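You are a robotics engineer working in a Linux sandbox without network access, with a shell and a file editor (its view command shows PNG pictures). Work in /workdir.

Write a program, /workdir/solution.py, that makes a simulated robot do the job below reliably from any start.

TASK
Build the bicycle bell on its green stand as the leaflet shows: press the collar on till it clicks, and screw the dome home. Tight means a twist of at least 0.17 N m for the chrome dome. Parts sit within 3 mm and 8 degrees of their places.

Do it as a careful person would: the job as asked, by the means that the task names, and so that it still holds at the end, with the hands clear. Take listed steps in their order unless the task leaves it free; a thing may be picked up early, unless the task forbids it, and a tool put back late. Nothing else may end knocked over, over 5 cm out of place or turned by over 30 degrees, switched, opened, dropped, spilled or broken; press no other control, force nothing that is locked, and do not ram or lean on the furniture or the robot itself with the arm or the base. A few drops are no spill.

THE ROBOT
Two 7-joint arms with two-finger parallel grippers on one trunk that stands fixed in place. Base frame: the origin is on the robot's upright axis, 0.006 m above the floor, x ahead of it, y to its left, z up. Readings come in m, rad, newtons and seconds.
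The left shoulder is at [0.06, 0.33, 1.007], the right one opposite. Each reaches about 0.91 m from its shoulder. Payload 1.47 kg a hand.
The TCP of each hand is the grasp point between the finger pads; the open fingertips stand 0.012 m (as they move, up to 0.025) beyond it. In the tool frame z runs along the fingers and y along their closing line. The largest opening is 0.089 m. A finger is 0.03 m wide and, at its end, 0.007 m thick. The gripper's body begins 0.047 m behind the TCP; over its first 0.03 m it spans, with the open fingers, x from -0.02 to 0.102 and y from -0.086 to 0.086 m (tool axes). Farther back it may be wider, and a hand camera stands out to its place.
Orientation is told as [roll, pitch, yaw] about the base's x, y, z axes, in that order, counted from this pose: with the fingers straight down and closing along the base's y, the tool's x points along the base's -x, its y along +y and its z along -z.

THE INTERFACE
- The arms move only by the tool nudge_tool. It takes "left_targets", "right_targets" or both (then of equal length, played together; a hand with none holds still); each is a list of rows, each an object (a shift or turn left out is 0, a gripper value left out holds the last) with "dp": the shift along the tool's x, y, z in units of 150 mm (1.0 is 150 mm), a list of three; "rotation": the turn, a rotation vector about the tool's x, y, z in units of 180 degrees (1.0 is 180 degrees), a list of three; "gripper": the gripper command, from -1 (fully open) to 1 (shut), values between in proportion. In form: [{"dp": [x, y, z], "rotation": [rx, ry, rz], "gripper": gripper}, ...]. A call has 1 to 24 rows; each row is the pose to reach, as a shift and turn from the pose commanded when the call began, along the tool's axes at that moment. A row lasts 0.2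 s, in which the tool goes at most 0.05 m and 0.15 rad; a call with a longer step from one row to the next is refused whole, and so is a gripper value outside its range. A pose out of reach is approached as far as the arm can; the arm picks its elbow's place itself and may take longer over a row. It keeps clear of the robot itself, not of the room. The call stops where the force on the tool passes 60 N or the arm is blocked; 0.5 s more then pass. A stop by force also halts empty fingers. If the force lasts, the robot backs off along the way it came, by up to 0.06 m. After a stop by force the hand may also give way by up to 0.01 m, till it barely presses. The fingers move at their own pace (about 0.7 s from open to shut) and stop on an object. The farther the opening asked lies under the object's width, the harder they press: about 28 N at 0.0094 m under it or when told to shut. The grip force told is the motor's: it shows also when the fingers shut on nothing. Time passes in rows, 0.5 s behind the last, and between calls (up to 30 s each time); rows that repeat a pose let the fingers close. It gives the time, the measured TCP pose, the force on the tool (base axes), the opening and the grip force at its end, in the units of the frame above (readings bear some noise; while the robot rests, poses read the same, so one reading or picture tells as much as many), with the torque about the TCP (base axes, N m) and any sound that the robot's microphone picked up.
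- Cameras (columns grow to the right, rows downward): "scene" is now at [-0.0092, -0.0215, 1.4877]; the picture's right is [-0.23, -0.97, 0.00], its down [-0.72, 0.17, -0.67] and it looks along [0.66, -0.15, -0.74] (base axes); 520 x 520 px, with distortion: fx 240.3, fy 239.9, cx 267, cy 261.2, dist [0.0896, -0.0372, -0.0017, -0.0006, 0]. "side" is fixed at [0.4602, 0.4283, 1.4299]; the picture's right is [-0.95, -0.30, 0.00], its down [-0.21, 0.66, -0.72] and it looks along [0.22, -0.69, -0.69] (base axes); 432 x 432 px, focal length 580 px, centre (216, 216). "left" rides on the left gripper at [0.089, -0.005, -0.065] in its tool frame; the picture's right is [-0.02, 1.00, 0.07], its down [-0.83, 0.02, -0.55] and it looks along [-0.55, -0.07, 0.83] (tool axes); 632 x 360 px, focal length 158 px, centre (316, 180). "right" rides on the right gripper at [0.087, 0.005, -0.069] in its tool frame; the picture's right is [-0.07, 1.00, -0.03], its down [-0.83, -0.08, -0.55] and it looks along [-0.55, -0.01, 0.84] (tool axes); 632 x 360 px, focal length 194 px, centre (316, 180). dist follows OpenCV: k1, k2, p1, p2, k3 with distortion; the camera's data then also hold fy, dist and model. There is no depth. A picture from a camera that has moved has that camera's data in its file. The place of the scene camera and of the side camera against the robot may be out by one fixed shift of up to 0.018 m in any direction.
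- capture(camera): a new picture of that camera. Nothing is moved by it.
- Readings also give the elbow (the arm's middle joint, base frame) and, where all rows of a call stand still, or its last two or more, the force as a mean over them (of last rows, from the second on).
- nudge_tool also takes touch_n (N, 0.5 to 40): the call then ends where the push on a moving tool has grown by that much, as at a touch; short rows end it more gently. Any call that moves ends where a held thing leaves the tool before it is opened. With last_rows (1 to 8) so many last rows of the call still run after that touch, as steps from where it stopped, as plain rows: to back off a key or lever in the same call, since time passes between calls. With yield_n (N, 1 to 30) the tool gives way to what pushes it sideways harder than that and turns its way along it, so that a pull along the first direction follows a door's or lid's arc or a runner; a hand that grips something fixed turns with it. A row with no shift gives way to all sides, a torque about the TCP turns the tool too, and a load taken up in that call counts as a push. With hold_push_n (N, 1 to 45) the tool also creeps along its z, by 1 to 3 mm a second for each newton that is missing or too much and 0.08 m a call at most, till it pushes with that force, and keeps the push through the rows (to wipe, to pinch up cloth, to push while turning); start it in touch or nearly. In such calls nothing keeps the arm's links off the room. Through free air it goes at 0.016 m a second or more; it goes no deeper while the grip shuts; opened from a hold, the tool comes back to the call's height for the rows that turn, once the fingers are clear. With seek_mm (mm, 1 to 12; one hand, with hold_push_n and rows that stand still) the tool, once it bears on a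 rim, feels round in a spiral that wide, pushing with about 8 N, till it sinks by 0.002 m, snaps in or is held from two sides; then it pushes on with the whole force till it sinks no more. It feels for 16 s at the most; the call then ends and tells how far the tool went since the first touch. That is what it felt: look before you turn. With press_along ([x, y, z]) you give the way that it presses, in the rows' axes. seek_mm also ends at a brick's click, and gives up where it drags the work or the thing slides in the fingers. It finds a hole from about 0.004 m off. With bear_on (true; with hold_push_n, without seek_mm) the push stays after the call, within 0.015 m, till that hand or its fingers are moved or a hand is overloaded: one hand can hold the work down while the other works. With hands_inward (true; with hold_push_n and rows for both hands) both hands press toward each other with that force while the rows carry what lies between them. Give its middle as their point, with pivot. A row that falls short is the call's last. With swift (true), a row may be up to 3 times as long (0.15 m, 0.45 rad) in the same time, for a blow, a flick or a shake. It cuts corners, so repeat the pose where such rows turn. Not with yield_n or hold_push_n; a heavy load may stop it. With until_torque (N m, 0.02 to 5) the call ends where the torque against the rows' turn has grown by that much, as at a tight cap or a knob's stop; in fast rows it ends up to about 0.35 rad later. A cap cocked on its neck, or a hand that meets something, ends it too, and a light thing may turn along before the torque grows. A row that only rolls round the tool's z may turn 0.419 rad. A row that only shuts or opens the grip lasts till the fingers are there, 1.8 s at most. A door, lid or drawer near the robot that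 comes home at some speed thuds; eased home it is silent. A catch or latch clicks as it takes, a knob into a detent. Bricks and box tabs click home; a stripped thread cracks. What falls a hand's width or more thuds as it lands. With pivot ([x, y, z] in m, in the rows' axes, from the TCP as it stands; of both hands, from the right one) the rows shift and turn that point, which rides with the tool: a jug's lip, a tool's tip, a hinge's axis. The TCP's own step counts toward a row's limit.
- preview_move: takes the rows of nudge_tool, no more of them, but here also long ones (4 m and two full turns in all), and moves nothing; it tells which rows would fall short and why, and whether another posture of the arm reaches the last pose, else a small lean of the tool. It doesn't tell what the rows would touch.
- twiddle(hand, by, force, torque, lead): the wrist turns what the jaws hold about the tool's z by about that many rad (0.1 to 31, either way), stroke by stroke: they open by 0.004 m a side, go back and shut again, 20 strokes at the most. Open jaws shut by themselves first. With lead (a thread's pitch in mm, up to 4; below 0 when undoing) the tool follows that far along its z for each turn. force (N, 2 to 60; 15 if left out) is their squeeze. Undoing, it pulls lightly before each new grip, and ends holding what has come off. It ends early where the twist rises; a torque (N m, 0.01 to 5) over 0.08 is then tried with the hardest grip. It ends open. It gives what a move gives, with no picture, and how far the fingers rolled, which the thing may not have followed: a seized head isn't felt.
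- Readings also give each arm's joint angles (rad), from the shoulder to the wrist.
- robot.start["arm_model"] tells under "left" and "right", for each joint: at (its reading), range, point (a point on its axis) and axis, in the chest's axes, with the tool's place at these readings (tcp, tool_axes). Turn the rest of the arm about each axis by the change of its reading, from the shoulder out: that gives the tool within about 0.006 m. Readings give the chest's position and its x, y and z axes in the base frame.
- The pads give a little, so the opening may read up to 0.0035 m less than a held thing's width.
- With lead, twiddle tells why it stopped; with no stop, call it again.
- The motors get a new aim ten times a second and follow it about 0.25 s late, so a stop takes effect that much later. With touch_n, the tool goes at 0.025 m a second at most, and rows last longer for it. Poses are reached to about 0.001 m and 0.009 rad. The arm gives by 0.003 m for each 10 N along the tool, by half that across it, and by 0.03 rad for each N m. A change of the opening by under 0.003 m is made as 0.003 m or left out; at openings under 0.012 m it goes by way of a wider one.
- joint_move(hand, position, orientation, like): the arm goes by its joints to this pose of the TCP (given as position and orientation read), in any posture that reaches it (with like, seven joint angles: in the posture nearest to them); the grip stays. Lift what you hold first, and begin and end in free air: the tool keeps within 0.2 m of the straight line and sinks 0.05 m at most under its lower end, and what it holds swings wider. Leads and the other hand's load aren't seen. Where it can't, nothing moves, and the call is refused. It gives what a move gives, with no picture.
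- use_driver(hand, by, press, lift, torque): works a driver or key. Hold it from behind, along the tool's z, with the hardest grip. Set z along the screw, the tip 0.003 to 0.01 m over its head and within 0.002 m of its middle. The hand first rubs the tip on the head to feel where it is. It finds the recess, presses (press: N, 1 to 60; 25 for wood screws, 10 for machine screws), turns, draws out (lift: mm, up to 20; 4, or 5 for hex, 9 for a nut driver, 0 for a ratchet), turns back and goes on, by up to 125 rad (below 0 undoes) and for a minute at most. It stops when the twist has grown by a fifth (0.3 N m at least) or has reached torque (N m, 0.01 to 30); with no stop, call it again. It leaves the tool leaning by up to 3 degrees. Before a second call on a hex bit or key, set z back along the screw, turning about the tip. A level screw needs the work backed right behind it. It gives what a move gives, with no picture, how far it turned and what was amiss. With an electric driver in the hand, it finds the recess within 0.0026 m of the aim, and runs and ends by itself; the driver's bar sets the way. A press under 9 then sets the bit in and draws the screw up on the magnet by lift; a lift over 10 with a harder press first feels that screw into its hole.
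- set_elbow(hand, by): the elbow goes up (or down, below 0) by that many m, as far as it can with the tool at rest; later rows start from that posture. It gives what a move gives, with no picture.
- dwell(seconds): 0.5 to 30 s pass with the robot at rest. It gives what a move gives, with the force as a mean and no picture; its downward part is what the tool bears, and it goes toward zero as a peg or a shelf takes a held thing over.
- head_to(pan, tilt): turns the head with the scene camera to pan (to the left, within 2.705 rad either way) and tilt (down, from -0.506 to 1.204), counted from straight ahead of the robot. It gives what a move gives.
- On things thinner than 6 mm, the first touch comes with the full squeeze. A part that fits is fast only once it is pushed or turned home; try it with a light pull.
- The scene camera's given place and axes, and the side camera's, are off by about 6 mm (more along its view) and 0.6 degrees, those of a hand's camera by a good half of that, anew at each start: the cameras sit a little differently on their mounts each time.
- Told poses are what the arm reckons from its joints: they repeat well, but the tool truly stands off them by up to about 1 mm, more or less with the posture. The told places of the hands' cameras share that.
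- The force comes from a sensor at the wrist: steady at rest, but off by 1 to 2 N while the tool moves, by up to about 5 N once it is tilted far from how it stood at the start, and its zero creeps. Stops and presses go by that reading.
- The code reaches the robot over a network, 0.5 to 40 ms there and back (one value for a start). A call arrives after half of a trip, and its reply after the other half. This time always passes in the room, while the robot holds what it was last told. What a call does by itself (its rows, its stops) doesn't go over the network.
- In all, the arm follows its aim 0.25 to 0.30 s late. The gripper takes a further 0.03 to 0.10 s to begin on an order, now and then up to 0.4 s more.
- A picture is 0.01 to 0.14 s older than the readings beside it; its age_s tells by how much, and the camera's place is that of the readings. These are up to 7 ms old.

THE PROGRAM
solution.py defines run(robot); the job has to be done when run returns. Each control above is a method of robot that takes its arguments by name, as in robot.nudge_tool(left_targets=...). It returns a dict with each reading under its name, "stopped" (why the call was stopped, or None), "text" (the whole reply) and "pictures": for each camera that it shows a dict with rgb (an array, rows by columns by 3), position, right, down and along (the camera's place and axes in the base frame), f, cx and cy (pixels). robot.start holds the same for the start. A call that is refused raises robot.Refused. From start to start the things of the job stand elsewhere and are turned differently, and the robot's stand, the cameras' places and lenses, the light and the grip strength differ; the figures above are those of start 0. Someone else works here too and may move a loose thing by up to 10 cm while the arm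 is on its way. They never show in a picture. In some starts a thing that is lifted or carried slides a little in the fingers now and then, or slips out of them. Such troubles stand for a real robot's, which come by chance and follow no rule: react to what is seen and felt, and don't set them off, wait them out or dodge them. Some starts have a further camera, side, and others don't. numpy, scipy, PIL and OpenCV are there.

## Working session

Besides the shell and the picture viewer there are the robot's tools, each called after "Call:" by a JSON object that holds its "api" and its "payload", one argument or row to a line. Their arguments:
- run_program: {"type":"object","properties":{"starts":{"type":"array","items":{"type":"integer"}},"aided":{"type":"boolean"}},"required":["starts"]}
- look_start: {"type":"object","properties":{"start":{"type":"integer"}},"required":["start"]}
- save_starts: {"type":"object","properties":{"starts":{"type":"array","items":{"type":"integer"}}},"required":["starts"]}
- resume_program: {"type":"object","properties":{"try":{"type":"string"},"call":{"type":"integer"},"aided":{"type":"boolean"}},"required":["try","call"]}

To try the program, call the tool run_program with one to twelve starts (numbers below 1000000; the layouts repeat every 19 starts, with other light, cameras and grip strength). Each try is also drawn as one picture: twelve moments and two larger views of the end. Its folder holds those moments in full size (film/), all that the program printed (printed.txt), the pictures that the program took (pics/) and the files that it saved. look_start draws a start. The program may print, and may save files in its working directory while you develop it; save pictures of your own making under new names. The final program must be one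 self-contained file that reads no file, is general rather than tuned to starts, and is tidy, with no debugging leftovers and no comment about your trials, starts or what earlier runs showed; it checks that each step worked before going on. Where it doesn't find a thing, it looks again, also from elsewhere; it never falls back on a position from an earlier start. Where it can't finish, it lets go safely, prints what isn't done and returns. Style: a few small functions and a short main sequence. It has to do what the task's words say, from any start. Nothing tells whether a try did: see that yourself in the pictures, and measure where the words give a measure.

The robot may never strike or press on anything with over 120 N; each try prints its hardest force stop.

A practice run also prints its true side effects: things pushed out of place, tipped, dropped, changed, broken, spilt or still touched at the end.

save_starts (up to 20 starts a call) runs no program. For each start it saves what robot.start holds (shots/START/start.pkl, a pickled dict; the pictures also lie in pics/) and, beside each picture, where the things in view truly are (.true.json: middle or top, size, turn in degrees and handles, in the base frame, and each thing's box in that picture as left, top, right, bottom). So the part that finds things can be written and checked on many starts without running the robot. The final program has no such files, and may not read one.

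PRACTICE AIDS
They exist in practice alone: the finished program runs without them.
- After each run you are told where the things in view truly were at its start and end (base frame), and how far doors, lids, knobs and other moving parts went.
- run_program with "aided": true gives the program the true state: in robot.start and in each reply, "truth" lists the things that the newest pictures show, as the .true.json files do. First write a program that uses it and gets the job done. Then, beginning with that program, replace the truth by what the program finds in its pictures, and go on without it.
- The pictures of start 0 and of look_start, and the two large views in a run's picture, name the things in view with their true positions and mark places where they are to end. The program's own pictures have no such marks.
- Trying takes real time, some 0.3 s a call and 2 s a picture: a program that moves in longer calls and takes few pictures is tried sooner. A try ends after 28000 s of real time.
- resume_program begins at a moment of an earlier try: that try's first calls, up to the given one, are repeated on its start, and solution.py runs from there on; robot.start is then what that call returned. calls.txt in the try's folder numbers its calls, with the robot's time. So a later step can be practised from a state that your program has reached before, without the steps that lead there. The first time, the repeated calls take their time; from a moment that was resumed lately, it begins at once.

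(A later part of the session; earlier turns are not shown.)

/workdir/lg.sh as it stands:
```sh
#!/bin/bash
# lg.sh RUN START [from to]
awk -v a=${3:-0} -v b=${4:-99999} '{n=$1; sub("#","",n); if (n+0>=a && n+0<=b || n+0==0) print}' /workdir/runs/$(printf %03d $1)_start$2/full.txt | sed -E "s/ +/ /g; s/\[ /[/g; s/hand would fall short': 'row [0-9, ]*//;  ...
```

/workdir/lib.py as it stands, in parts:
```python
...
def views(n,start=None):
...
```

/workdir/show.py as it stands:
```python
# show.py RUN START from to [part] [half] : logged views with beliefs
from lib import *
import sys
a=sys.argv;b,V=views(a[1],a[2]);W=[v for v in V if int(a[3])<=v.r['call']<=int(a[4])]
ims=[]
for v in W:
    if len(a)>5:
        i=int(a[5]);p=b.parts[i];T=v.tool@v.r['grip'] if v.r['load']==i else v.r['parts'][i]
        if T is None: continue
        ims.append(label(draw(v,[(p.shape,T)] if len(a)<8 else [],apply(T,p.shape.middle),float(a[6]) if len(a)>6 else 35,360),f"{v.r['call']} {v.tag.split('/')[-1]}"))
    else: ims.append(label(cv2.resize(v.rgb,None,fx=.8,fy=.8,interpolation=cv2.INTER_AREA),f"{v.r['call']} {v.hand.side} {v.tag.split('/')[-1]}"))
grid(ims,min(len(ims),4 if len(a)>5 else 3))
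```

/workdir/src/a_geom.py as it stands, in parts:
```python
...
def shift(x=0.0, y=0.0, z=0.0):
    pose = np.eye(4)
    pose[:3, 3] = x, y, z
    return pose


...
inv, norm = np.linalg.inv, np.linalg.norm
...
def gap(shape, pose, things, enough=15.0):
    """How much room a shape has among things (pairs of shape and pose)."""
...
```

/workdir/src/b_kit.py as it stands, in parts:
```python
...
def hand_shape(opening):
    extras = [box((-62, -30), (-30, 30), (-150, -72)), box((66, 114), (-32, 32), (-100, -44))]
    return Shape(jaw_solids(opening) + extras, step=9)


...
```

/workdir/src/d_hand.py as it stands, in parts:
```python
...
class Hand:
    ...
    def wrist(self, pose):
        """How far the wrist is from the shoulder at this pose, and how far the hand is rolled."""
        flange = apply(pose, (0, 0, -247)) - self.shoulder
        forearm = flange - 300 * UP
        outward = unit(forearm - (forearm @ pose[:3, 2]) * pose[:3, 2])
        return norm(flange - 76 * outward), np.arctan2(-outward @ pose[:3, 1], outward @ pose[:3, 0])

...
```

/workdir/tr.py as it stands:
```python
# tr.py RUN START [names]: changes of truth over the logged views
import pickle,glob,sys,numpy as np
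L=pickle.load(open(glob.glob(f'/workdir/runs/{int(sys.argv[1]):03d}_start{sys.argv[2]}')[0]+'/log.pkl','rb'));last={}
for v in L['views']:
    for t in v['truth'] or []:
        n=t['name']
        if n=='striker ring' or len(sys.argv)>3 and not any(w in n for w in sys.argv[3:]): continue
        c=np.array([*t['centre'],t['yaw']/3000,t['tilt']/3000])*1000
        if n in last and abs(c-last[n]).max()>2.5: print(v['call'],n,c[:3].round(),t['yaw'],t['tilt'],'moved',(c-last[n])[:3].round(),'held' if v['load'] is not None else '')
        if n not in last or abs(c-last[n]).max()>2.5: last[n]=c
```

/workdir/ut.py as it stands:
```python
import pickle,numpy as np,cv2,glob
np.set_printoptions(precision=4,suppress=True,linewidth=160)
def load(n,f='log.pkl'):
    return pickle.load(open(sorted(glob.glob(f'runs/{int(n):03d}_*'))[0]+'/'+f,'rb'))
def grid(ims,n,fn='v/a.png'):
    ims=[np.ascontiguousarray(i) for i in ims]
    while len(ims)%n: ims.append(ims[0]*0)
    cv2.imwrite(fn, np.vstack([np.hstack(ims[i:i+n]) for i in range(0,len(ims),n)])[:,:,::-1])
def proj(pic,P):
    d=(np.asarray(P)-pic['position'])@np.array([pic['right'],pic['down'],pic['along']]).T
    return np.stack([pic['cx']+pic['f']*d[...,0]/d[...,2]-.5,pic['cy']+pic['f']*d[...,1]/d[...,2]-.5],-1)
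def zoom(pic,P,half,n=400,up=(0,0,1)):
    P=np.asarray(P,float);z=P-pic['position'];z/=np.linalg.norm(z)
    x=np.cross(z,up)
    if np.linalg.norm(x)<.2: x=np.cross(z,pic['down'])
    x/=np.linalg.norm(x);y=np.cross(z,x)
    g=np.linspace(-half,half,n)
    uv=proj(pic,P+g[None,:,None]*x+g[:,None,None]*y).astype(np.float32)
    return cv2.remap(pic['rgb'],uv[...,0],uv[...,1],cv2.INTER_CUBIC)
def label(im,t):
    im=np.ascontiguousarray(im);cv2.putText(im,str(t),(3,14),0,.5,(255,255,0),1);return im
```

Call:
{"api": "run_program", "payload": {
  "starts": [0,2,3,4,7,8,9,10],
  "aided": true
}}

```text
start 0: the program ran to its end; ended at 1140 s after 629 calls; force stops 0; side effects: none; picture: runs/020_start0/film.png
truly, at the start (base frame, m): thumb lever middle [0.591, -0.018, 0.758], turned 111.0 degrees; lever spring middle [0.734, -0.034, 0.758], turned -95.0 degrees; cog middle [0.654, -0.027, 0.758], turned 144.0 degrees; spinner middle [0.64, 0.067, 0.758], turned -164.0 degrees; striker ring middle [0.632, -0.208, 0.758], turned -77.0 degrees; striker ring middle [0.627, -0.261, 0.758], turned 83.0 degrees; collar middle [0.712, -0.215, 0.757], turned -95.0 degrees; chrome dome middle [0.56, -0.324, 0.755], turned -153.0 degrees; black lock nut middle [0.641, 0.195, 0.754], turned -95.0 degrees; bell base middle [0.687, -0.121, 0.795], turned -95.0 degrees; lock washer middle [0.637, 0.25, 0.755], turned -95.0 degrees; bicycle bell board middle [0.683, -0.121, 0.747], turned -95.0 degrees
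truly, at the end (base frame, m): thumb lever middle [0.666, -0.109, 0.825], turned -98.0 degrees; lever spring middle [0.67, -0.118, 0.82], turned -99.0 degrees; cog middle [0.687, -0.136, 0.819], turned 139.0 degrees; spinner middle [0.689, -0.122, 0.824], turned -97.0 degrees; striker ring middle [0.692, -0.104, 0.83], turned -107.0 degrees; striker ring middle [0.687, -0.14, 0.83], turned 85.0 degrees; collar middle [0.688, -0.122, 0.833], turned -93.0 degrees; chrome dome middle [0.688, -0.122, 0.833], turned -38.0 degrees; lock washer middle [0.637, 0.25, 0.755], turned -95.0 degrees; hub sprocket middle [0.688, 0.354, 0.755], turned -95.0 degrees; black lock nut middle [0.641, 0.195, 0.754], turned -95.0 degrees; snap ring middle [0.697, 0.264, 0.755], turned -95.0 degrees; hub cone middle [0.7, 0.19, 0.756], turned -95.0 degrees; bell base middle [0.687, -0.122, 0.795], turned -96.0 degrees; axle stand middle [0.765, 0.458, 0.807], turned -95.0 degrees; ball ring middle [0.786, 0.356, 0.752], turned -95.0 degrees

start 2: the program ran to its end; ended at 429 s after 218 calls; force stops 0; side effects: none; picture: runs/020_start2/film.png
truly, at the start (base frame, m): thumb lever middle [0.611, 0.049, 0.759], turned -175.0 degrees; lever spring middle [0.682, -0.127, 0.77], turned 141.0 degrees; cog middle [0.613, -0.117, 0.77], turned -116.0 degrees; spinner middle [0.704, -0.037, 0.77], turned -151.0 degrees; striker ring middle [0.579, -0.319, 0.77], turned 96.0 degrees; chrome dome middle [0.687, -0.366, 0.771], turned -40.0 degrees; black lock nut middle [0.609, 0.119, 0.77], turned -96.0 degrees; lock washer middle [0.605, 0.174, 0.771], turned -96.0 degrees; hub cone middle [0.669, 0.113, 0.771], turned -96.0 degrees; snap ring middle [0.666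, 0.188, 0.771], turned -96.0 degrees; bell base middle [0.637, -0.201, 0.802], turned -98.0 degrees; driver middle [0.74, 0.116, 0.772], turned -96.0 degrees; bicycle bell board middle [0.634, -0.2, 0.761], turned -98.0 degrees; hub sprocket middle [0.658, 0.278, 0.77], turned -96.0 degrees; ball cage middle [0.751, 0.196, 0.764], turned -96.0 degrees
truly, at the end (base frame, m): thumb lever middle [0.611, 0.05, 0.759], turned -175.0 degrees; lever spring middle [0.682, -0.127, 0.77], turned 141.0 degrees; cog middle [0.613, -0.117, 0.77], turned -116.0 degrees; spinner middle [0.704, -0.037, 0.77], turned -151.0 degrees; striker ring middle [0.586, -0.273, 0.77], turned -84.0 degrees; striker ring middle [0.579, -0.319, 0.77], turned 96.0 degrees; chrome dome middle [0.687, -0.366, 0.771], turned -40.0 degrees; hub sprocket middle [0.658, 0.278, 0.77], turned -96.0 degrees; bell base middle [0.637, -0.201, 0.802], turned -98.0 degrees; bicycle bell board middle [0.634, -0.2, 0.761], turned -98.0 degrees; snap ring middle [0.666, 0.188, 0.771], turned -96.0 degrees; axle stand middle [0.736, 0.382, 0.823], turned -96.0 degrees; hub gear board middle [0.707, 0.381, 0.762], turned -96.0 degrees; black lock nut middle [0.609, 0.119, 0.77], turned -96.0 degrees; ball ring middle [0.757, 0.28, 0.768], turned -96.0 degrees; carrier plate middle [0.709, 0.482, 0.773], turned -96.0 degrees
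TROUBLE the fingers did not get down to the lever
TROUBLE the fingers did not get down to the lever
TROUBLE the fingers did not get down to the lever
TROUBLE the fingers did not get down to the lever
TROUBLE the fingers did not get down to the lever
TROUBLE the fingers did not get down to the lever
NOT DONE lever

start 3: the program ran to its end; ended at 894 s after 472 calls; force stops 0; side effects: none; picture: runs/020_start3/film.png
truly, at the start (base frame, m): thumb lever middle [0.7, 0.335, 0.759], turned -153.0 degrees; lever spring middle [0.693, 0.216, 0.759], turned -78.0 degrees; cog middle [0.619, 0.201, 0.759], turned -157.0 degrees; spinner middle [0.557, 0.145, 0.743], turned 101.0 degrees; striker ring middle [0.649, 0.032, 0.759], turned -93.0 degrees; striker ring middle [0.659, -0.017, 0.759], turned -60.0 degrees; collar middle [0.723, 0.047, 0.759], turned -78.0 degrees; chrome dome middle [0.625, -0.098, 0.757], turned -120.0 degrees; black lock nut middle [0.538, 0.416, 0.757], turned -78.0 degrees; lock washer middle [0.518, 0.467, 0.758], turned -78.0 degrees; hub cone middle [0.596, 0.428, 0.758], turned -78.0 degrees; bell base middle [0.674, 0.125, 0.794], turned -78.0 degrees; bicycle bell board middle [0.671, 0.124, 0.749], turned -78.0 degrees; snap ring middle [0.572, 0.497, 0.758], turned -78.0 degrees
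truly, at the end (base frame, m): thumb lever middle [0.652, 0.129, 0.822], turned -78.0 degrees; lever spring middle [0.657, 0.123, 0.817], turned -81.0 degrees; cog middle [0.679, 0.111, 0.816], turned -159.0 degrees; spinner middle [0.6, 0.197, 0.755], turned 72.0 degrees; striker ring middle [0.649, 0.032, 0.759], turned -93.0 degrees; striker ring middle [0.659, -0.018, 0.759], turned -60.0 degrees; collar middle [0.723, 0.047, 0.759], turned -78.0 degrees; chrome dome middle [0.625, -0.098, 0.757], turned -120.0 degrees; hub cone middle [0.596, 0.428, 0.758], turned -78.0 degrees; snap ring middle [0.572, 0.497, 0.758], turned -78.0 degrees; driver middle [0.663, 0.451, 0.759], turned -78.0 degrees; bell base middle [0.674, 0.125, 0.794], turned -78.0 degrees; ball cage middle [0.649, 0.53, 0.759], turned -78.0 degrees; hub sprocket middle [0.537, 0.58, 0.757], turned -78.0 degrees; bicycle bell board middle [0.671, 0.124, 0.749], turned -78.0 degrees; ball ring middle [0.629, 0.611, 0.755], turned -78.0 degrees
right interim w 46.02 60.02 lean 0.74 3.0 ends 86.47 at [-15.12 -92.5    5.26] yaw -119.95 grip [ 3.89  0.   20.5 ] room 3.05
#344 plan spinner right interim w 46.02 60.02 lean 1.16 3.0 ends 85.67 at [-15.12 -92.49   5.09] yaw -119.95 grip [ 9.89  0.   20.69] room 3.45
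#386 plan spinner right interim w 46.02 60.02 lean 1.02 6.0 ends 83.7 at [-15.1  -92.47   4.75] yaw -119.95 grip [12.89  0.   20.45] room 0.86
TROUBLE the left hand did not get through (out of reach)
TROUBLE the left hand did not get through (out of reach)
TROUBLE the left hand did not get through (out of reach)
NOT DONE spinner

start 4: the program ran to its end; ended at 1598 s after 808 calls; force stops 0; side effects: none; picture: runs/020_start4/film.png
truly, at the start (base frame, m): thumb lever middle [0.7, 0.312, 0.759], turned 133.0 degrees; lever spring middle [0.73, 0.189, 0.759], turned 99.0 degrees; cog middle [0.651, 0.171, 0.759], turned 166.0 degrees; spinner middle [0.636, 0.074, 0.759], turned 175.0 degrees; striker ring middle [0.687, -0.009, 0.759], turned 112.0 degrees; striker ring middle [0.699, -0.061, 0.759], turned -68.0 degrees; collar middle [0.766, 0.009, 0.758], turned -77.0 degrees; chrome dome middle [0.69, -0.134, 0.76], turned 172.0 degrees; black lock nut middle [0.571, 0.385, 0.754], turned -77.0 degrees; lock washer middle [0.55, 0.434, 0.755], turned -77.0 degrees; hub cone middle [0.627, 0.398, 0.756], turned -77.0 degrees; snap ring middle [0.602, 0.465, 0.755], turned -77.0 degrees; driver middle [0.692, 0.422, 0.757], turned -77.0 degrees; bell base middle [0.712, 0.091, 0.796], turned -77.0 degrees; hub sprocket middle [0.566, 0.546, 0.755], turned -77.0 degrees; bicycle bell board middle [0.709, 0.09, 0.748], turned -77.0 degrees
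truly, at the end (base frame, m): thumb lever middle [0.688, 0.095, 0.826], turned -77.0 degrees; lever spring middle [0.695, 0.089, 0.821], turned 85.0 degrees; cog middle [0.717, 0.077, 0.82], turned 159.0 degrees; spinner middle [0.714, 0.091, 0.825], turned 104.0 degrees; striker ring middle [0.718, 0.074, 0.832], turned 97.0 degrees; striker ring middle [0.71, 0.108, 0.832], turned -3.0 degrees; collar middle [0.626, 0.32, 0.741], turned 1.0 degrees; chrome dome middle [0.69, -0.134, 0.76], turned 172.0 degrees; black lock nut middle [0.571, 0.385, 0.754], turned -77.0 degrees; lock washer middle [0.55, 0.434, 0.755], turned -77.0 degrees; hub cone middle [0.627, 0.398, 0.756], turned -77.0 degrees; snap ring middle [0.602, 0.465, 0.755], turned -77.0 degrees; driver middle [0.692, 0.422, 0.757], turned -77.0 degrees; hub sprocket middle [0.566, 0.546, 0.755], turned -77.0 degrees; ball cage middle [0.677, 0.499, 0.749], turned -77.0 degrees; bell base middle [0.712, 0.091, 0.796], turned -77.0 degrees
tool; the commanded pose is now the measured one)
#689 plan collar left interim w 12.75 26.75 lean 18.0 18.0 ends 0.0 at [-202.01  -10.13    0.  ] yaw 74.87 grip [-5.07 -0.   28.5 ] room 2.73
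TROUBLE the left hand did not get through (stopped in row 19 (left hand): the held thing left the tool; the commanded pose is now the measured one)
TROUBLE the collar cannot be taken where it lies
TROUBLE the collar cannot be taken where it lies
TROUBLE the collar cannot be taken where it lies
TROUBLE the collar cannot be taken where it lies
TROUBLE the collar cannot be taken where it lies
NOT DONE collar

start 7: the program ran to its end; ended at 966 s after 506 calls; force stops 0; side effects: bell base tipped; bell base on the floor; bell lever on the floor; picture: runs/020_start7/film.png
truly, at the start (base frame, m): thumb lever middle [0.784, -0.075, 0.764], turned -145.0 degrees; lever spring middle [0.743, -0.162, 0.758], turned -24.0 degrees; cog middle [0.683, -0.138, 0.764], turned -1.0 degrees; spinner middle [0.706, -0.099, 0.764], turned -132.0 degrees; striker ring middle [0.65, -0.294, 0.764], turned -114.0 degrees; striker ring middle [0.642, -0.341, 0.764], turned 91.0 degrees; collar middle [0.695, -0.297, 0.758], turned -35.0 degrees; chrome dome middle [0.717, -0.488, 0.753], turned -21.0 degrees; bell base middle [0.705, -0.223, 0.796], turned -100.0 degrees; black lock nut middle [0.687, 0.087, 0.763], turned -100.0 degrees; lock washer middle [0.688, 0.141, 0.764], turned -100.0 degrees; bicycle bell board middle [0.701, -0.222, 0.754], turned -100.0 degrees
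truly, at the end (base frame, m): thumb lever middle [-0.261, -0.284, 0.005], turned 43.0 degrees; lever spring middle [0.679, -0.197, 0.758], turned 90.0 degrees; cog middle [0.672, -0.131, 0.764], turned -6.0 degrees; spinner middle [0.693, -0.082, 0.761], turned 136.0 degrees; striker ring middle [0.695, -0.362, 0.756], turned -94.0 degrees; striker ring middle [0.611, -0.336, 0.756], turned 93.0 degrees; collar middle [0.679, -0.308, 0.758], turned -37.0 degrees; chrome dome middle [0.717, -0.488, 0.753], turned -21.0 degrees; bicycle bell board middle [0.691, -0.215, 0.754], turned -100.0 degrees; hub sprocket middle [0.747, 0.239, 0.763], turned -100.0 degrees; snap ring middle [0.749, 0.15, 0.764], turned -100.0 degrees; hub gear board middle [0.803, 0.337, 0.755], turned -100.0 degrees; axle stand middle [0.832, 0.335, 0.815], turned -100.0 degrees; carrier plate middle [0.813, 0.436, 0.766], turned -100.0 degrees; leaflet middle [0.906, -0.278, 0.881], turned -100.0 degrees; ball ring middle [0.844, 0.233, 0.761], turned -100.0 degrees
the measured one)
#313 plan spring right interim w 10.52 19.52 lean 0.0 0.0 ends 0.0 at [138.31  13.76  -0.  ] yaw 90.01 grip [-12.     0.    27.98] room 1.75
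TROUBLE the right hand did not get through (stopped in row 24 (right hand): the held thing left the tool; the commanded pose is now the measured one)
TROUBLE the spring cannot be taken where it lies
#375 plan spring right interim w 10.52 24.52 lean 0.0 0.0 ends 0.0 at [138.31  13.76  -0.  ] yaw 90.01 grip [ 9.    0.   27.98] room 2.03
TROUBLE the spring did not come along
TROUBLE the fingers did not get down to the spring
NOT DONE spring

start 8: the program ran to its end; ended at 1425 s after 779 calls; force stops 0; side effects: none; picture: runs/020_start8/film.png
truly, at the start (base frame, m): thumb lever middle [0.555, 0.147, 0.761], turned -133.0 degrees; lever spring middle [0.66, 0.217, 0.76], turned -75.0 degrees; cog middle [0.584, 0.197, 0.76], turned -98.0 degrees; spinner middle [0.635, 0.252, 0.76], turned 67.0 degrees; striker ring middle [0.624, 0.023, 0.76], turned -82.0 degrees; striker ring middle [0.637, -0.027, 0.76], turned 120.0 degrees; collar middle [0.7, 0.043, 0.76], turned -75.0 degrees; chrome dome middle [0.71, -0.134, 0.749], turned -88.0 degrees; black lock nut middle [0.495, 0.398, 0.757], turned -75.0 degrees; lock washer middle [0.471, 0.449, 0.758], turned -75.0 degrees; hub cone middle [0.553, 0.413, 0.759], turned -75.0 degrees; bell base middle [0.645, 0.121, 0.796], turned -75.0 degrees; bicycle bell board middle [0.642, 0.12, 0.75], turned -75.0 degrees; snap ring middle [0.524, 0.483, 0.758], turned -75.0 degrees; driver middle [0.62, 0.441, 0.76], turned -75.0 degrees
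truly, at the end (base frame, m): thumb lever middle [0.62, 0.126, 0.825], turned -75.0 degrees; lever spring middle [0.626, 0.119, 0.821], turned -78.0 degrees; cog middle [0.649, 0.108, 0.82], turned -98.0 degrees; spinner middle [0.645, 0.122, 0.825], turned 108.0 degrees; striker ring middle [0.652, 0.105, 0.831], turned -94.0 degrees; striker ring middle [0.641, 0.138, 0.831], turned 107.0 degrees; collar middle [0.586, 0.308, 0.753], turned 129.0 degrees; chrome dome middle [0.71, -0.134, 0.749], turned -88.0 degrees; hub cone middle [0.553, 0.413, 0.759], turned -75.0 degrees; black lock nut middle [0.495, 0.398, 0.757], turned -75.0 degrees; driver middle [0.62, 0.441, 0.76], turned -75.0 degrees; lock washer middle [0.471, 0.449, 0.758], turned -75.0 degrees; snap ring middle [0.524, 0.483, 0.758], turned -75.0 degrees; ball cage middle [0.602, 0.521, 0.758], turned -75.0 degrees; bell base middle [0.644, 0.122, 0.796], turned -75.0 degrees; hub sprocket middle [0.485, 0.566, 0.758], turned -75.0 degrees
TROUBLE the left hand did not get through (stopped in row 4 (left hand): the held thing left the tool; the commanded pose is now the measured one)
TROUBLE the left hand did not get through (stopped in row 7 (left hand): the held thing left the tool; the commanded pose is now the measured one)
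#752 plan collar left interim w 12.33 26.33 lean 0.0 6.17 ends 0.0 at [-194.5    -6.94   -0.  ] yaw 74.39 grip [ 0.7   0.   28.56] room 1.5
NOT DONE collar

start 9: the program ran to its end; ended at 79 s after 39 calls; force stops 0; side effects: none; picture: runs/020_start9/film.png
truly, at the start (base frame, m): thumb lever middle [0.701, 0.059, 0.771], turned -27.0 degrees; lever spring middle [0.643, 0.285, 0.765], turned -166.0 degrees; cog middle [0.581, 0.251, 0.771], turned 88.0 degrees; spinner middle [0.512, 0.331, 0.771], turned -119.0 degrees; striker ring middle [0.617, 0.087, 0.771], turned -92.0 degrees; collar middle [0.701, 0.094, 0.765], turned -164.0 degrees; chrome dome middle [0.685, -0.045, 0.768], turned -63.0 degrees; black lock nut middle [0.492, 0.469, 0.769], turned -76.0 degrees; bell base middle [0.639, 0.179, 0.805], turned -76.0 degrees; hub cone middle [0.549, 0.483, 0.77], turned -76.0 degrees; lock washer middle [0.469, 0.519, 0.77], turned -76.0 degrees; bicycle bell board middle [0.635, 0.178, 0.761], turned -76.0 degrees
truly, at the end (base frame, m): thumb lever middle [0.701, 0.059, 0.771], turned -27.0 degrees; lever spring middle [0.643, 0.285, 0.765], turned -166.0 degrees; cog middle [0.581, 0.251, 0.771], turned 88.0 degrees; spinner middle [0.512, 0.331, 0.771], turned -119.0 degrees; striker ring middle [0.617, 0.087, 0.771], turned -92.0 degrees; striker ring middle [0.629, 0.039, 0.771], turned -64.0 degrees; collar middle [0.701, 0.094, 0.765], turned -164.0 degrees; chrome dome middle [0.685, -0.045, 0.768], turned -63.0 degrees; hub cone middle [0.549, 0.483, 0.77], turned -76.0 degrees; bell base middle [0.639, 0.179, 0.805], turned -76.0 degrees; driver middle [0.614, 0.51, 0.771], turned -76.0 degrees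; bicycle bell board middle [0.635, 0.178, 0.761], turned -76.0 degrees; snap ring middle [0.521, 0.551, 0.77], turned -76.0 degrees; leaflet middle [0.846, 0.236, 0.883], turned -76.0 degrees; ball cage middle [0.597, 0.587, 0.763], turned -76.0 degrees; hub sprocket middle [0.483, 0.633, 0.769], turned -76.0 degrees

start 10: the program ran to its end; ended at 709 s after 347 calls; force stops 0; side effects: none; picture: runs/020_start10/film.png
truly, at the start (base frame, m): thumb lever middle [0.511, -0.299, 0.766], turned -88.0 degrees; lever spring middle [0.696, -0.096, 0.766], turned -93.0 degrees; cog middle [0.617, -0.076, 0.766], turned 33.0 degrees; spinner middle [0.527, -0.205, 0.766], turned -51.0 degrees; striker ring middle [0.567, -0.252, 0.766], turned -111.0 degrees; striker ring middle [0.554, -0.304, 0.766], turned -114.0 degrees; collar middle [0.645, -0.271, 0.765], turned -104.0 degrees; chrome dome middle [0.6, -0.401, 0.767], turned -31.0 degrees; black lock nut middle [0.635, 0.136, 0.763], turned -104.0 degrees; bell base middle [0.635, -0.175, 0.803], turned -104.0 degrees; bicycle bell board middle [0.631, -0.174, 0.755], turned -104.0 degrees; hub cone middle [0.694, 0.121, 0.764], turned -104.0 degrees; lock washer middle [0.639, 0.193, 0.764], turned -104.0 degrees
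truly, at the end (base frame, m): thumb lever middle [0.616, -0.159, 0.833], turned -104.0 degrees; lever spring middle [0.618, -0.168, 0.828], turned -95.0 degrees; cog middle [0.621, -0.185, 0.829], turned 35.0 degrees; spinner middle [0.527, -0.205, 0.766], turned -51.0 degrees; striker ring middle [0.567, -0.252, 0.766], turned -111.0 degrees; striker ring middle [0.554, -0.304, 0.766], turned -114.0 degrees; collar middle [0.645, -0.271, 0.765], turned -104.0 degrees; chrome dome middle [0.6, -0.401, 0.767], turned -31.0 degrees; bell base middle [0.635, -0.175, 0.803], turned -104.0 degrees; lock washer middle [0.639, 0.193, 0.764], turned -104.0 degrees; hub sprocket middle [0.708, 0.291, 0.763], turned -104.0 degrees; bicycle bell board middle [0.631, -0.174, 0.755], turned -104.0 degrees; snap ring middle [0.703, 0.198, 0.764], turned -104.0 degrees; black lock nut middle [0.635, 0.136, 0.763], turned -104.0 degrees; planet gear middle [0.725, 0.488, 0.763], turned -104.0 degrees; leaflet middle [0.841, -0.227, 0.877], turned -104.0 degrees
TROUBLE the right hand did not get through (stopped in row 16 (right hand): the held thing left the tool; the commanded pose is now the measured one)
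TROUBLE the cog cannot be taken where it lies
TROUBLE the cog cannot be taken where it lies
TROUBLE the cog cannot be taken where it lies
TROUBLE the cog cannot be taken where it lies
TROUBLE the cog cannot be taken where it lies
NOT DONE cog
```

```bash
cd /workdir && W=190 ./lg.sh 20 7 0 420 | grep -v preview | head -70; W=200 ./lg.sh 20 9 | tail -8
```

```text
#60 kit 0.64 [705.58 -223.26 754.39] [0.17 -0.21 0.82] 0.92 14 [1.24 0.03 -0.16 0.15 -0.45 -0.04 -0.01 0.05 0.09 1.66 -0.81 4.18 -0.16 -0.07 0.21 0.01 -0.04 -0.07]
#78 edge -266.0
#78 survey dome [0.49] [258.9 57.1 -11.3] lean 0 | true d [0.9 0.2 -0.5] tilt 0
#78 survey lever [0.13 0.44 0.05 0.06] [-151.4 48.6 -0.1] lean 0 | true d [1.9 2.6 0.1] tilt 0
#78 survey spinner [0.64] [-122.5 -21.2 -0.1] lean 0 | true d [-0.3 -0.1 -0. ] tilt 0
#78 survey cog [0.58] [-79.6 -37.7 4.6] lean 0 | true d [0.5 0.2 0.3] tilt 0
#78 survey collar [0.6] [74.6 2. -0. ] lean 0 | true d [0.6 0. 0.1] tilt 0
#78 survey spring [0.5] [-66.9 26.2 -0. ] lean 0 | true d [-0.2 0.1 -0.1] tilt 0
#78 survey ring [0.54] [79.2 -42.3 7.6] lean 0 | true d [-0. -0.2 0.2] tilt 0
#78 survey ring [0.49] [127. -42.5 7.6] lean 0 | true d [0.6 -0.2 0.1] tilt 0
#88 locate lever 0.61 [-151.7 48.8 -0.1] lean 0 | true d [1.7 2.3 -0. ] tilt 0
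#89 plan lever right interim w 1.98 15.98 lean 18.0 18.0 ends 0.0 at [143.85 15.18 0. ] yaw 105.0 grip [-1.63 29.25 37.09] room 4
#94 hover 0.45 [0.5 -0.14 -0. ]
#100 closed 2.4 1.98 [0.73 0.18 -0.32] [-0.3 0.1 -0.4]
#103 lifted 2.4
#111 set down 0.25 [-0.1 0.2 0.7]
#126 locate lever 0.56 [144. 14.8 -0. ] lean 0 | true d [0.6 3. -0. ] tilt 0
#127 plan lever right FIT w 1.98 15.98 lean 0.0 0.0 ends 0.0 at [-1.85 -16.84 58.32] yaw 125.8 grip [0. 29.25 30.84] room 4
#131 hover 0.43 [0.82 -0.02 -0. ]
#137 closed 2.4 1.98 [0.52 0.02 -0.84] [0.1 0.1 0.1]
#140 lifted 2.4
#146 stand 0.49 [0.1 -0.29] -0.09
#146 in hand [0.38 -0.03 0.33 0.02 1.13 -0.07] 0.34
#146 held [-1.7 -16. 71.6] lean 1 | true d [-0.5 2.8 0.3] tilt 0
#151 lowered -0.81 [0.36 -0.07 -0.81] [0.2 0.4 0. ]
#168 stand 0.54 [-0.03 0.16] 0.08
#168 review lever [0.52 0.53 0.52 0.32] [0.19 0.12 0.3 ] 0.14 [-1.7 -16.5 58.6] lean 2 | true d [-0.3 2.9 -0.8] tilt 0
#180 locate spring 0.64 [-66.8 26.2 -0. ] lean 0 | true d [-0.2 0.1 -0.1] tilt 0
#181 plan spring right FIT w 10.52 24.52 lean 0.0 0.0 ends 0.0 at [-1.85 -16.84 60.17] yaw -122.0 grip [-5. -0. 27.98] room 0.84
#185 hover 0.47 [-0.2 0.01 -0. ]
#191 closed 11.6 10.52 [0.18 0.04 -0.38] [-0.4 0.4 0. ]
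#194 lifted 11.2
 #197 nudge_tool row 8: the held thing left the tool; the commanded pose is now the {'heard': 'thud'}
TROUBLE the right hand did not get through (row 8: the held thing left the tool; the commanded pose is now the measured one)
#219 edge -264.0
#219 survey spring [0.26 0.25 0.11 0.09] [129.4 -58.2 5. ] lean 88 | true d [63. 136.7 -1.6] tilt 0
#228 locate spring 0.25 none
#246 edge -264.0
#246 survey spring [0.29 0.18 0.2 0.13] [127. -58.1 -0. ] lean 0 | true d [63. 138.1 -0.1] tilt 0
#256 locate spring 0.17 none
#274 edge -264.0
#274 survey spring [0.34 0.22 0.12 0.1 ] [127.5 -51.6 -0. ] lean 0 | true d [61.7 137.6 -0.1] tilt 0
#283 locate spring 0.24 none
#301 edge -264.0
#301 survey spring [0.25 0.2 0.15 0.07] [76.5 -33.5 8.1] lean 119 | true d [36.7 95.3 -2.7] tilt 0
#312 locate spring 0.28 [77.9 -33. -0. ] lean 0 | true d [34.6 94.1 -0.1] tilt 0
#313 plan spring right interim w 10.52 19.52 lean 0.0 0.0 ends 0.0 at [138.31 13.76 -0. ] yaw 90.01 grip [-12. 0. 27.98] room 1.75
 #316 nudge_tool row 24: the held thing left the tool; the commanded pose is now th {}
TROUBLE the right hand did not get through (row 24: the held thing left the tool; the commanded pose is now the measured one)
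 #317 dwell {'heard': 'thud, thud, thud'}
#331 locate spring 0.25 none
#349 edge -264.0
#349 survey spring [0.4 0.18 0.09] [75.2 -53.7 -0. ] lean 0 | true d [39.5 90.8 -0.1] tilt 0
#360 locate spring 0.27 [79.7 -52.1 4.8] lean 84 | true d [39.3 91.8 -1.6] tilt 0
TROUBLE the spring cannot be taken where it lies
#374 locate spring 0.27 [74.9 -54. -0. ] lean 0 | true d [39.8 90.5 -0.1] tilt 0
#375 plan spring right interim w 10.52 24.52 lean 0.0 0.0 ends 0.0 at [138.31 13.76 -0. ] yaw 90.01 grip [9. 0. 27.98] room 2.03
#381 hover 0.28 [0.29 -0.18 -0. ]
#387 closed 12.8 10.52 [0.27 -0.05 0.1 ] [0. 0. 0.]
#390 lifted 12.8
#398 set down 0.26 [-0.2 -0.1 -0.3]
#413 locate spring 0.25 none
TROUBLE the spring did not come along
TROUBLE the fingers did not get down to the spring
NOT DONE spring
 views = [bench.look_from(hand, sight) for hand, sight in sights if sight is not None]
 ~~~~~~~~~~~~~~~^^^^^^^^^^^^^
 File "solution.py", line 676, in look_from
 self.move(hand, pose)
 ~~~~~~~~~^^^^^^^^^^^^
 File "solution.py", line 641, in move
 raise Trouble(f"no way is free for the {hand.side} hand")
<run_path>.Trouble: no way is free for the right hand
```

View /workdir/runs/020_start7/film.png

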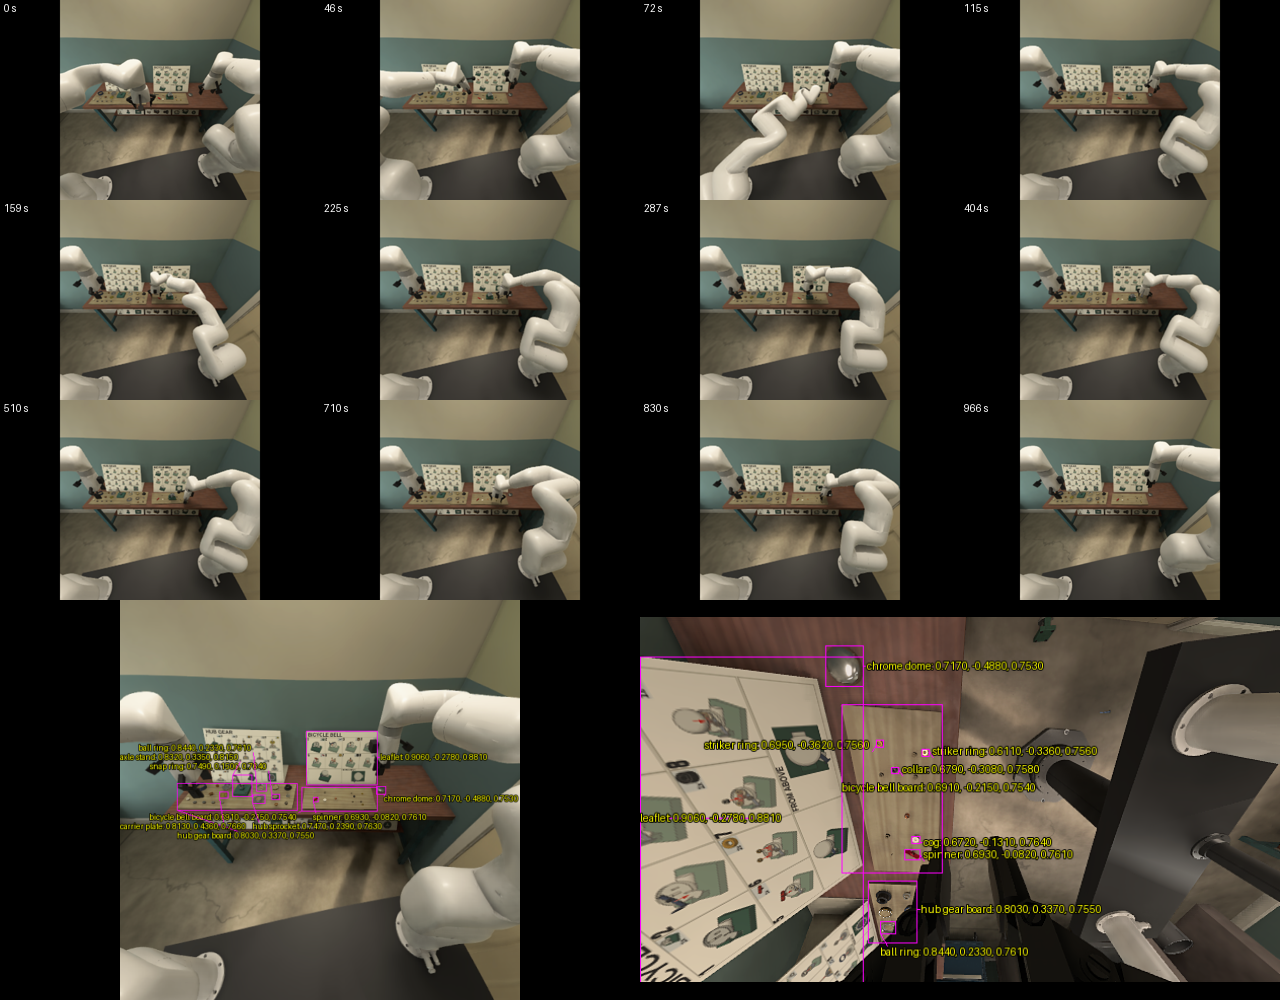

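```bash
cd /workdir && python3 tr.py 20 7 | head -40; sed -n 194,199p runs/020_start7/calls.txt; sed -n 310,319p runs/020_start7/calls.txt; python3 show.py 20 7 300 325; cat > t9.py <<'E'
from lib import *
b,V=views(20,7)
v=[v for v in V if v.r['call']==312][0];h=v.hand
print(inv(b.pose)@v.tool,h.wrist(v.tool))
for z in (0,15,30,45,60):
  print(z,[round(gap(hand_shape(o),shift(z=z)@v.tool,[(b.stand,b.pose)],100),1) for o in (89,70,50,30,20)])
E
python3 t9.py
```

```text
105 thumb lever [783. -75. 794.] -145.0 0 moved [-1.  0. 30.] held
108 thumb lever [ 696. -359.  777.] -121.0 0 moved [ -87. -284.  -17.] held
114 thumb lever [ 695. -359.  764.] -122.0 0 moved [ -1.   0. -13.] 
142 thumb lever [ 695. -360.  794.] -122.0 0 moved [ 0. -1. 30.] held
146 thumb lever [ 687. -211.  836.] -100.0 0 moved [ -8. 149.  42.] held
153 thumb lever [ 687. -211.  822.] -100.0 0 moved [  0.   0. -14.] held
196 thumb lever [ 683. -216.  843.] -100.0 5 moved [-4. -5. 21.] held
196 lever spring [ 743. -162.  786.] -24.0 5 moved [ 0.  0. 28.] held
196 cog [ 683. -139.  789.] -1.0 5 moved [ 0. -1. 25.] held
196 spinner [ 706. -100.  793.] -132.0 5 moved [ 0. -1. 29.] held
196 collar [ 695. -297.  773.] -35.0 5 moved [ 0.  0. 15.] held
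196 bell base [ 702. -226.  817.] -100.0 5 moved [-3. -3. 21.] held
196 bicycle bell board [ 702. -222.  775.] -100.0 5 moved [ 1.  0. 21.] held
204 thumb lever [ 660. -233.  822.] -115.0 0 moved [-23. -17. -21.] 
204 lever spring [ 689. -200.  758.] 90.0 0 moved [-54. -38. -28.] 
204 cog [ 680. -132.  764.] -4.0 0 moved [ -3.   7. -25.] 
204 spinner [698. -82. 761.] 138.0 123 moved [ -8.  18. -32.] 
204 collar [ 694. -308.  758.] -35.0 0 moved [ -1. -11. -15.] 
204 bell base [ 676. -246.  796.] -104.0 0 moved [-26. -20. -21.] 
204 bicycle bell board [ 701. -216.  754.] -98.0 0 moved [ -1.   6. -21.] 
228 bell base [ 679. -246.  796.] -101.0 0 moved [3. 0. 0.] 
256 thumb lever [ 671. -237.  822.] -108.0 0 moved [11. -4.  0.] 
256 lever spring [ 694. -202.  758.] 92.0 0 moved [ 5. -2.  0.] 
256 cog [ 684. -135.  764.] -3.0 0 moved [ 4. -3.  0.] 
256 spinner [700. -85. 761.] 139.0 123 moved [ 2. -3.  0.] 
256 collar [ 700. -311.  758.] -34.0 0 moved [ 6. -3.  0.] 
256 bell base [ 688. -249.  796.] -97.0 0 moved [ 9. -3.  0.] 
256 bicycle bell board [ 706. -218.  754.] -97.0 0 moved [ 5. -2.  0.] 
324 thumb lever [-261. -284.    5.] 43.0 159 moved [-932.  -47. -817.] 
324 lever spring [ 679. -197.  758.] 90.0 0 moved [-15.   5.   0.] 
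324 cog [ 672. -131.  764.] -6.0 0 moved [-12.   4.   0.] 
324 spinner [693. -82. 761.] 136.0 123 moved [-7.  3.  0.] 
324 collar [ 679. -308.  758.] -37.0 0 moved [-21.   3.   0.] 
324 bicycle bell board [ 691. -215.  754.] -100.0 0 moved [-15.   3.   0.] 
194 356.1 s nudge_tool
195 357.1 s dwell
196 357.1 s capture
197 359.5 s nudge_tool
198 360.6 s dwell
199 361.6 s dwell
310 582.3 s nudge_tool
311 583.3 s dwell
312 583.3 s capture
313 589.1 s preview_move
314 590.6 s nudge_tool
315 592.4 s nudge_tool
316 598.6 s nudge_tool
317 599.6 s dwell
318 600.6 s dwell
319 602.8 s nudge_tool
[[  0.98  -0.19  -0.01  66.56]
 [ -0.19  -0.98   0.   -29.47]
 [ -0.01  -0.    -1.    47.28]
 [  0.     0.     0.     1.  ]] (np.float64(531.4423789062693), np.float64(2.01358432734449))
0 [np.float64(18.6), np.float64(14.0), np.float64(12.6), np.float64(8.3), np.float64(7.2)]
15 [np.float64(22.8), np.float64(21.2), np.float64(21.0), np.float64(20.1), np.float64(20.0)]
30 [np.float64(22.9), np.float64(21.2), np.float64(20.9), np.float64(20.9), np.float64(20.0)]
45 [np.float64(28.2), np.float64(23.2), np.float64(21.9), np.float64(21.0), np.float64(20.7)]
60 [np.float64(32.3), np.float64(26.1), np.float64(23.3), np.float64(22.0), np.float64(22.3)]
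```

View /workdir/v/a.png

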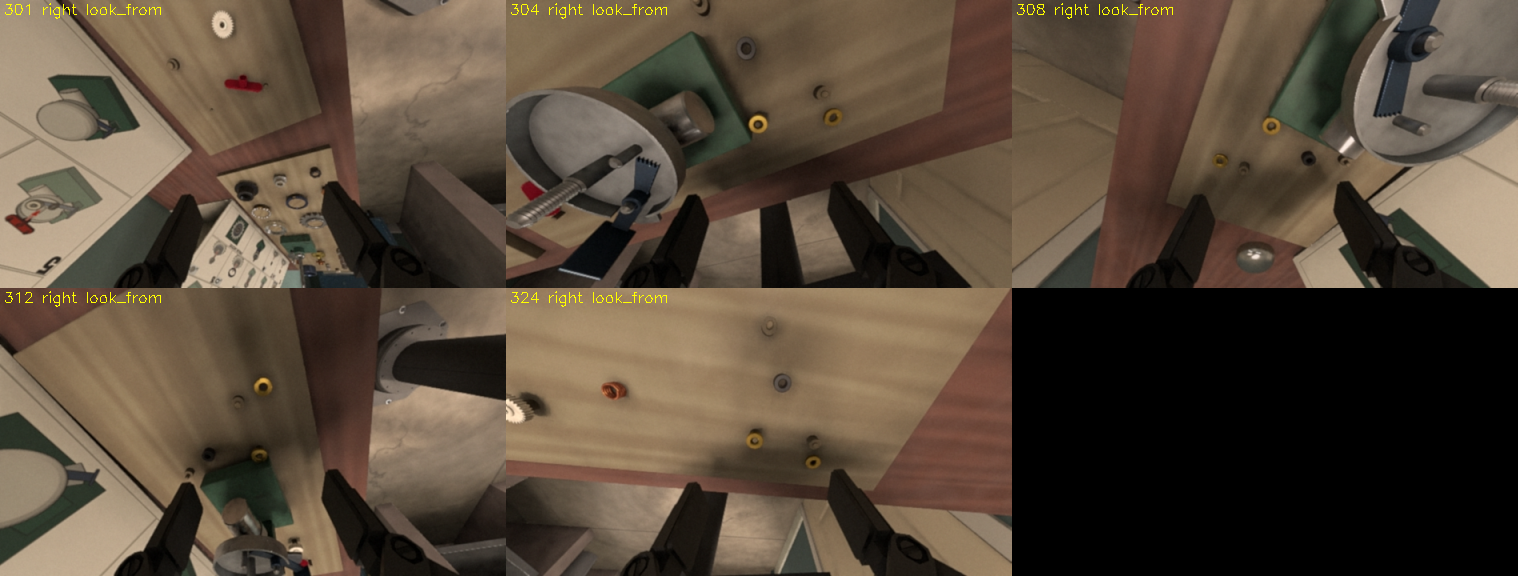

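```bash
cd /workdir && python3 show.py 20 7 170 196 1 30 && cp v/a.png v/b.png; echo S2; W=190 ./lg.sh 20 2 0 125 | tail -14; echo S4; W=190 ./lg.sh 20 4 0 720 | grep -vE "preview|stand|  (lever|spinner)|edge" | grep -E "TROUBLE|left the|plan|closed|lifted|held|locate" | tail -50
```

```text
S2
#90 plan lever right FIT w 1.96 6.96 lean 0.0 0.0 ends 0.0 at [-1.82 -16.61 57.51] yaw 125.8 grip [0. 28.85 30.71] room 1.57
#94 hover 0.62 [0.94 -0.02 -0. ]
 #99 nudge_tool row 7: touch {}
TROUBLE the fingers did not get down to the lever
#112 locate lever 0.75 [-237.9 -68.7 -11.1] lean 0 | true d [2.9 0.8 0.1] tilt 0
#114 plan lever right FIT w 1.96 6.96 lean 0.0 0.0 ends 0.0 at [-1.82 -16.61 57.51] yaw 125.8 grip [0. 28.85 30.71] room 1.58
#117 hover 0.61 [0.94 0.23 -0. ]
 #122 nudge_tool row 7: touch {}
TROUBLE the fingers did not get down to the lever
TROUBLE the fingers did not get down to the lever
TROUBLE the fingers did not get down to the lever
TROUBLE the fingers did not get down to the lever
TROUBLE the fingers did not get down to the lever
NOT DONE lever
S4
#246 lifted 19.2
 #249 nudge_tool row 4: the held thing left the tool; the commanded pose is now the {}
TROUBLE the left hand did not get through (row 4: the held thing left the tool; the commanded pose is now the measured one)
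#287 locate cog 0.5 [-90.9 -42.9 5.3] lean 0 | true d [-0.6 0.2 0.9] tilt 0
#288 plan cog left FIT w 19.12 33.12 lean 0.0 0.0 ends 0.0 at [14.57 -0. 67.13] yaw -168.0 grip [5. 0. 31.23] room 4
#299 closed 18.7 19.12 [0.8 0.48 0.45] [-0.1 0.2 0.3]
#302 lifted 18.7
#308 held [15.8 0. 83.3] lean 1 | true d [-0.1 0.6 0.9] tilt 0
#342 locate spinner 0.6 [-0.3 -80.2 0. ] lean 0 | true d [-0.4 0.8 0.5] tilt 0
#343 plan spinner left interim w 12.75 26.75 lean 18.0 18.0 ends 0.0 at [-201.89 -10.18 0. ] yaw 74.93 grip [-4.27 0. 35.27] room 4
#353 closed 12.7 12.75 [0.11 -0.37 -0.03] [0.1 -0.8 -0.3]
#356 lifted 12.7
#380 locate spinner 0.79 [-203.1 -10.5 -0.1] lean 0 | true d [-0.2 0.6 0.6] tilt 0
#381 plan spinner left FIT w 12.75 26.75 lean 0.0 0.0 ends 0.0 at [-0. -0. 67.13] yaw -0.0 grip [0. -0. 35.95] room 4
#393 closed 12.7 12.75 [0.21 0.33 -0.49] [-0.1 0.2 0.3]
#396 lifted 12.7
#402 held [-0.6 0.2 99.5] lean 0 | true d [-0.7 0.6 3.9] tilt 0
#436 locate ring 0.65 [145.1 -48.4 8.7] lean 0 | true d [-0.6 0.5 0.7] tilt 0
#437 plan ring right interim w 14.23 28.23 lean 0.0 0.0 ends 0.0 at [-10.59 -89.05 0. ] yaw 135.08 grip [0. 0. 25.25] room 1.28
#447 closed 14.3 14.23 [0.85 -0.39 -0.14] [-1. -0.6 0.3]
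#450 lifted 14.3
 #453 nudge_tool row 12: the held thing left the tool; the commanded pose is now th {}
TROUBLE the right hand did not get through (row 12: the held thing left the tool; the commanded pose is now the measured one)
#491 locate ring 0.22 none
#525 locate ring 0.51 [-12.3 -92.1 -0. ] lean 0 | true d [-1.1 0.8 0.5] tilt 0
#526 plan ring left FIT w 14.23 28.23 lean 0.0 0.08 ends 0.08 at [-18.23 -0.18 82.01] yaw -179.22 grip [0. 0. 25.25] room 1.05
#538 closed 14.3 14.23 [-0.37 0.24 -1.03] [1.4 -0.4 2.4]
 #541 nudge_tool row 8: the held thing left the tool; the commanded pose is now the {}
TROUBLE the left hand did not get through (row 8: the held thing left the tool; the commanded pose is now the measured one)
#579 locate ring 0.5 [-6.6 -90.8 -0. ] lean 0 | true d [-0.6 1. 0.5] tilt 0
#580 plan ring left FIT w 14.23 23.23 lean 0.0 0.08 ends 0.08 at [-18.23 -0.18 82.01] yaw 0.78 grip [0. -0. 25.25] room 1.05
#592 closed 14.0 14.23 [-0.19 -0.52 -0.83] [0.3 -0.3 2. ]
#595 lifted 14.0
#601 held [-18. -0.5 92.1] lean 0 | true d [-0.1 0.9 0.4] tilt 0
#634 locate ring 0.57 [91.6 -48.5 8.7] lean 0 | true d [-0.6 0.3 0.7] tilt 0
#637 plan ring left FIT w 14.23 28.23 lean 0.0 0.08 ends 0.08 at [18.1 0.08 82.05] yaw 0.67 grip [0. -0. 25.25] room 1.81
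#647 closed 14.3 14.23 [-0.15 0.4 0.13] [-0.6 0.2 -0.7]
#650 lifted 14.3
#656 held [17.8 0. 93.7] lean 0 | true d [-0.6 0.7 -0.3] tilt 0
#688 locate collar 0.69 [91.8 32.2 6.2] lean 0 | true d [-0.4 0.6 0.4] tilt 0
#689 plan collar left interim w 12.75 26.75 lean 18.0 18.0 ends 0.0 at [-202.01 -10.13 0. ] yaw 74.87 grip [-5.07 -0. 28.5 ] room 2.73
#699 closed 12.7 12.75 [0.06 0.16 -0.19] [-0.4 -0.8 -0.7]
#702 lifted 12.7
 #705 nudge_tool row 19: the held thing left the tool; the commanded pose is now the {'heard': 'thud'}
TROUBLE the left hand did not get through (row 19: the held thing left the tool; the commanded pose is now the measured one)
TROUBLE the collar cannot be taken where it lies
TROUBLE the collar cannot be taken where it lies
TROUBLE the collar cannot be taken where it lies
TROUBLE the collar cannot be taken where it lies
TROUBLE the collar cannot be taken where it lies
```

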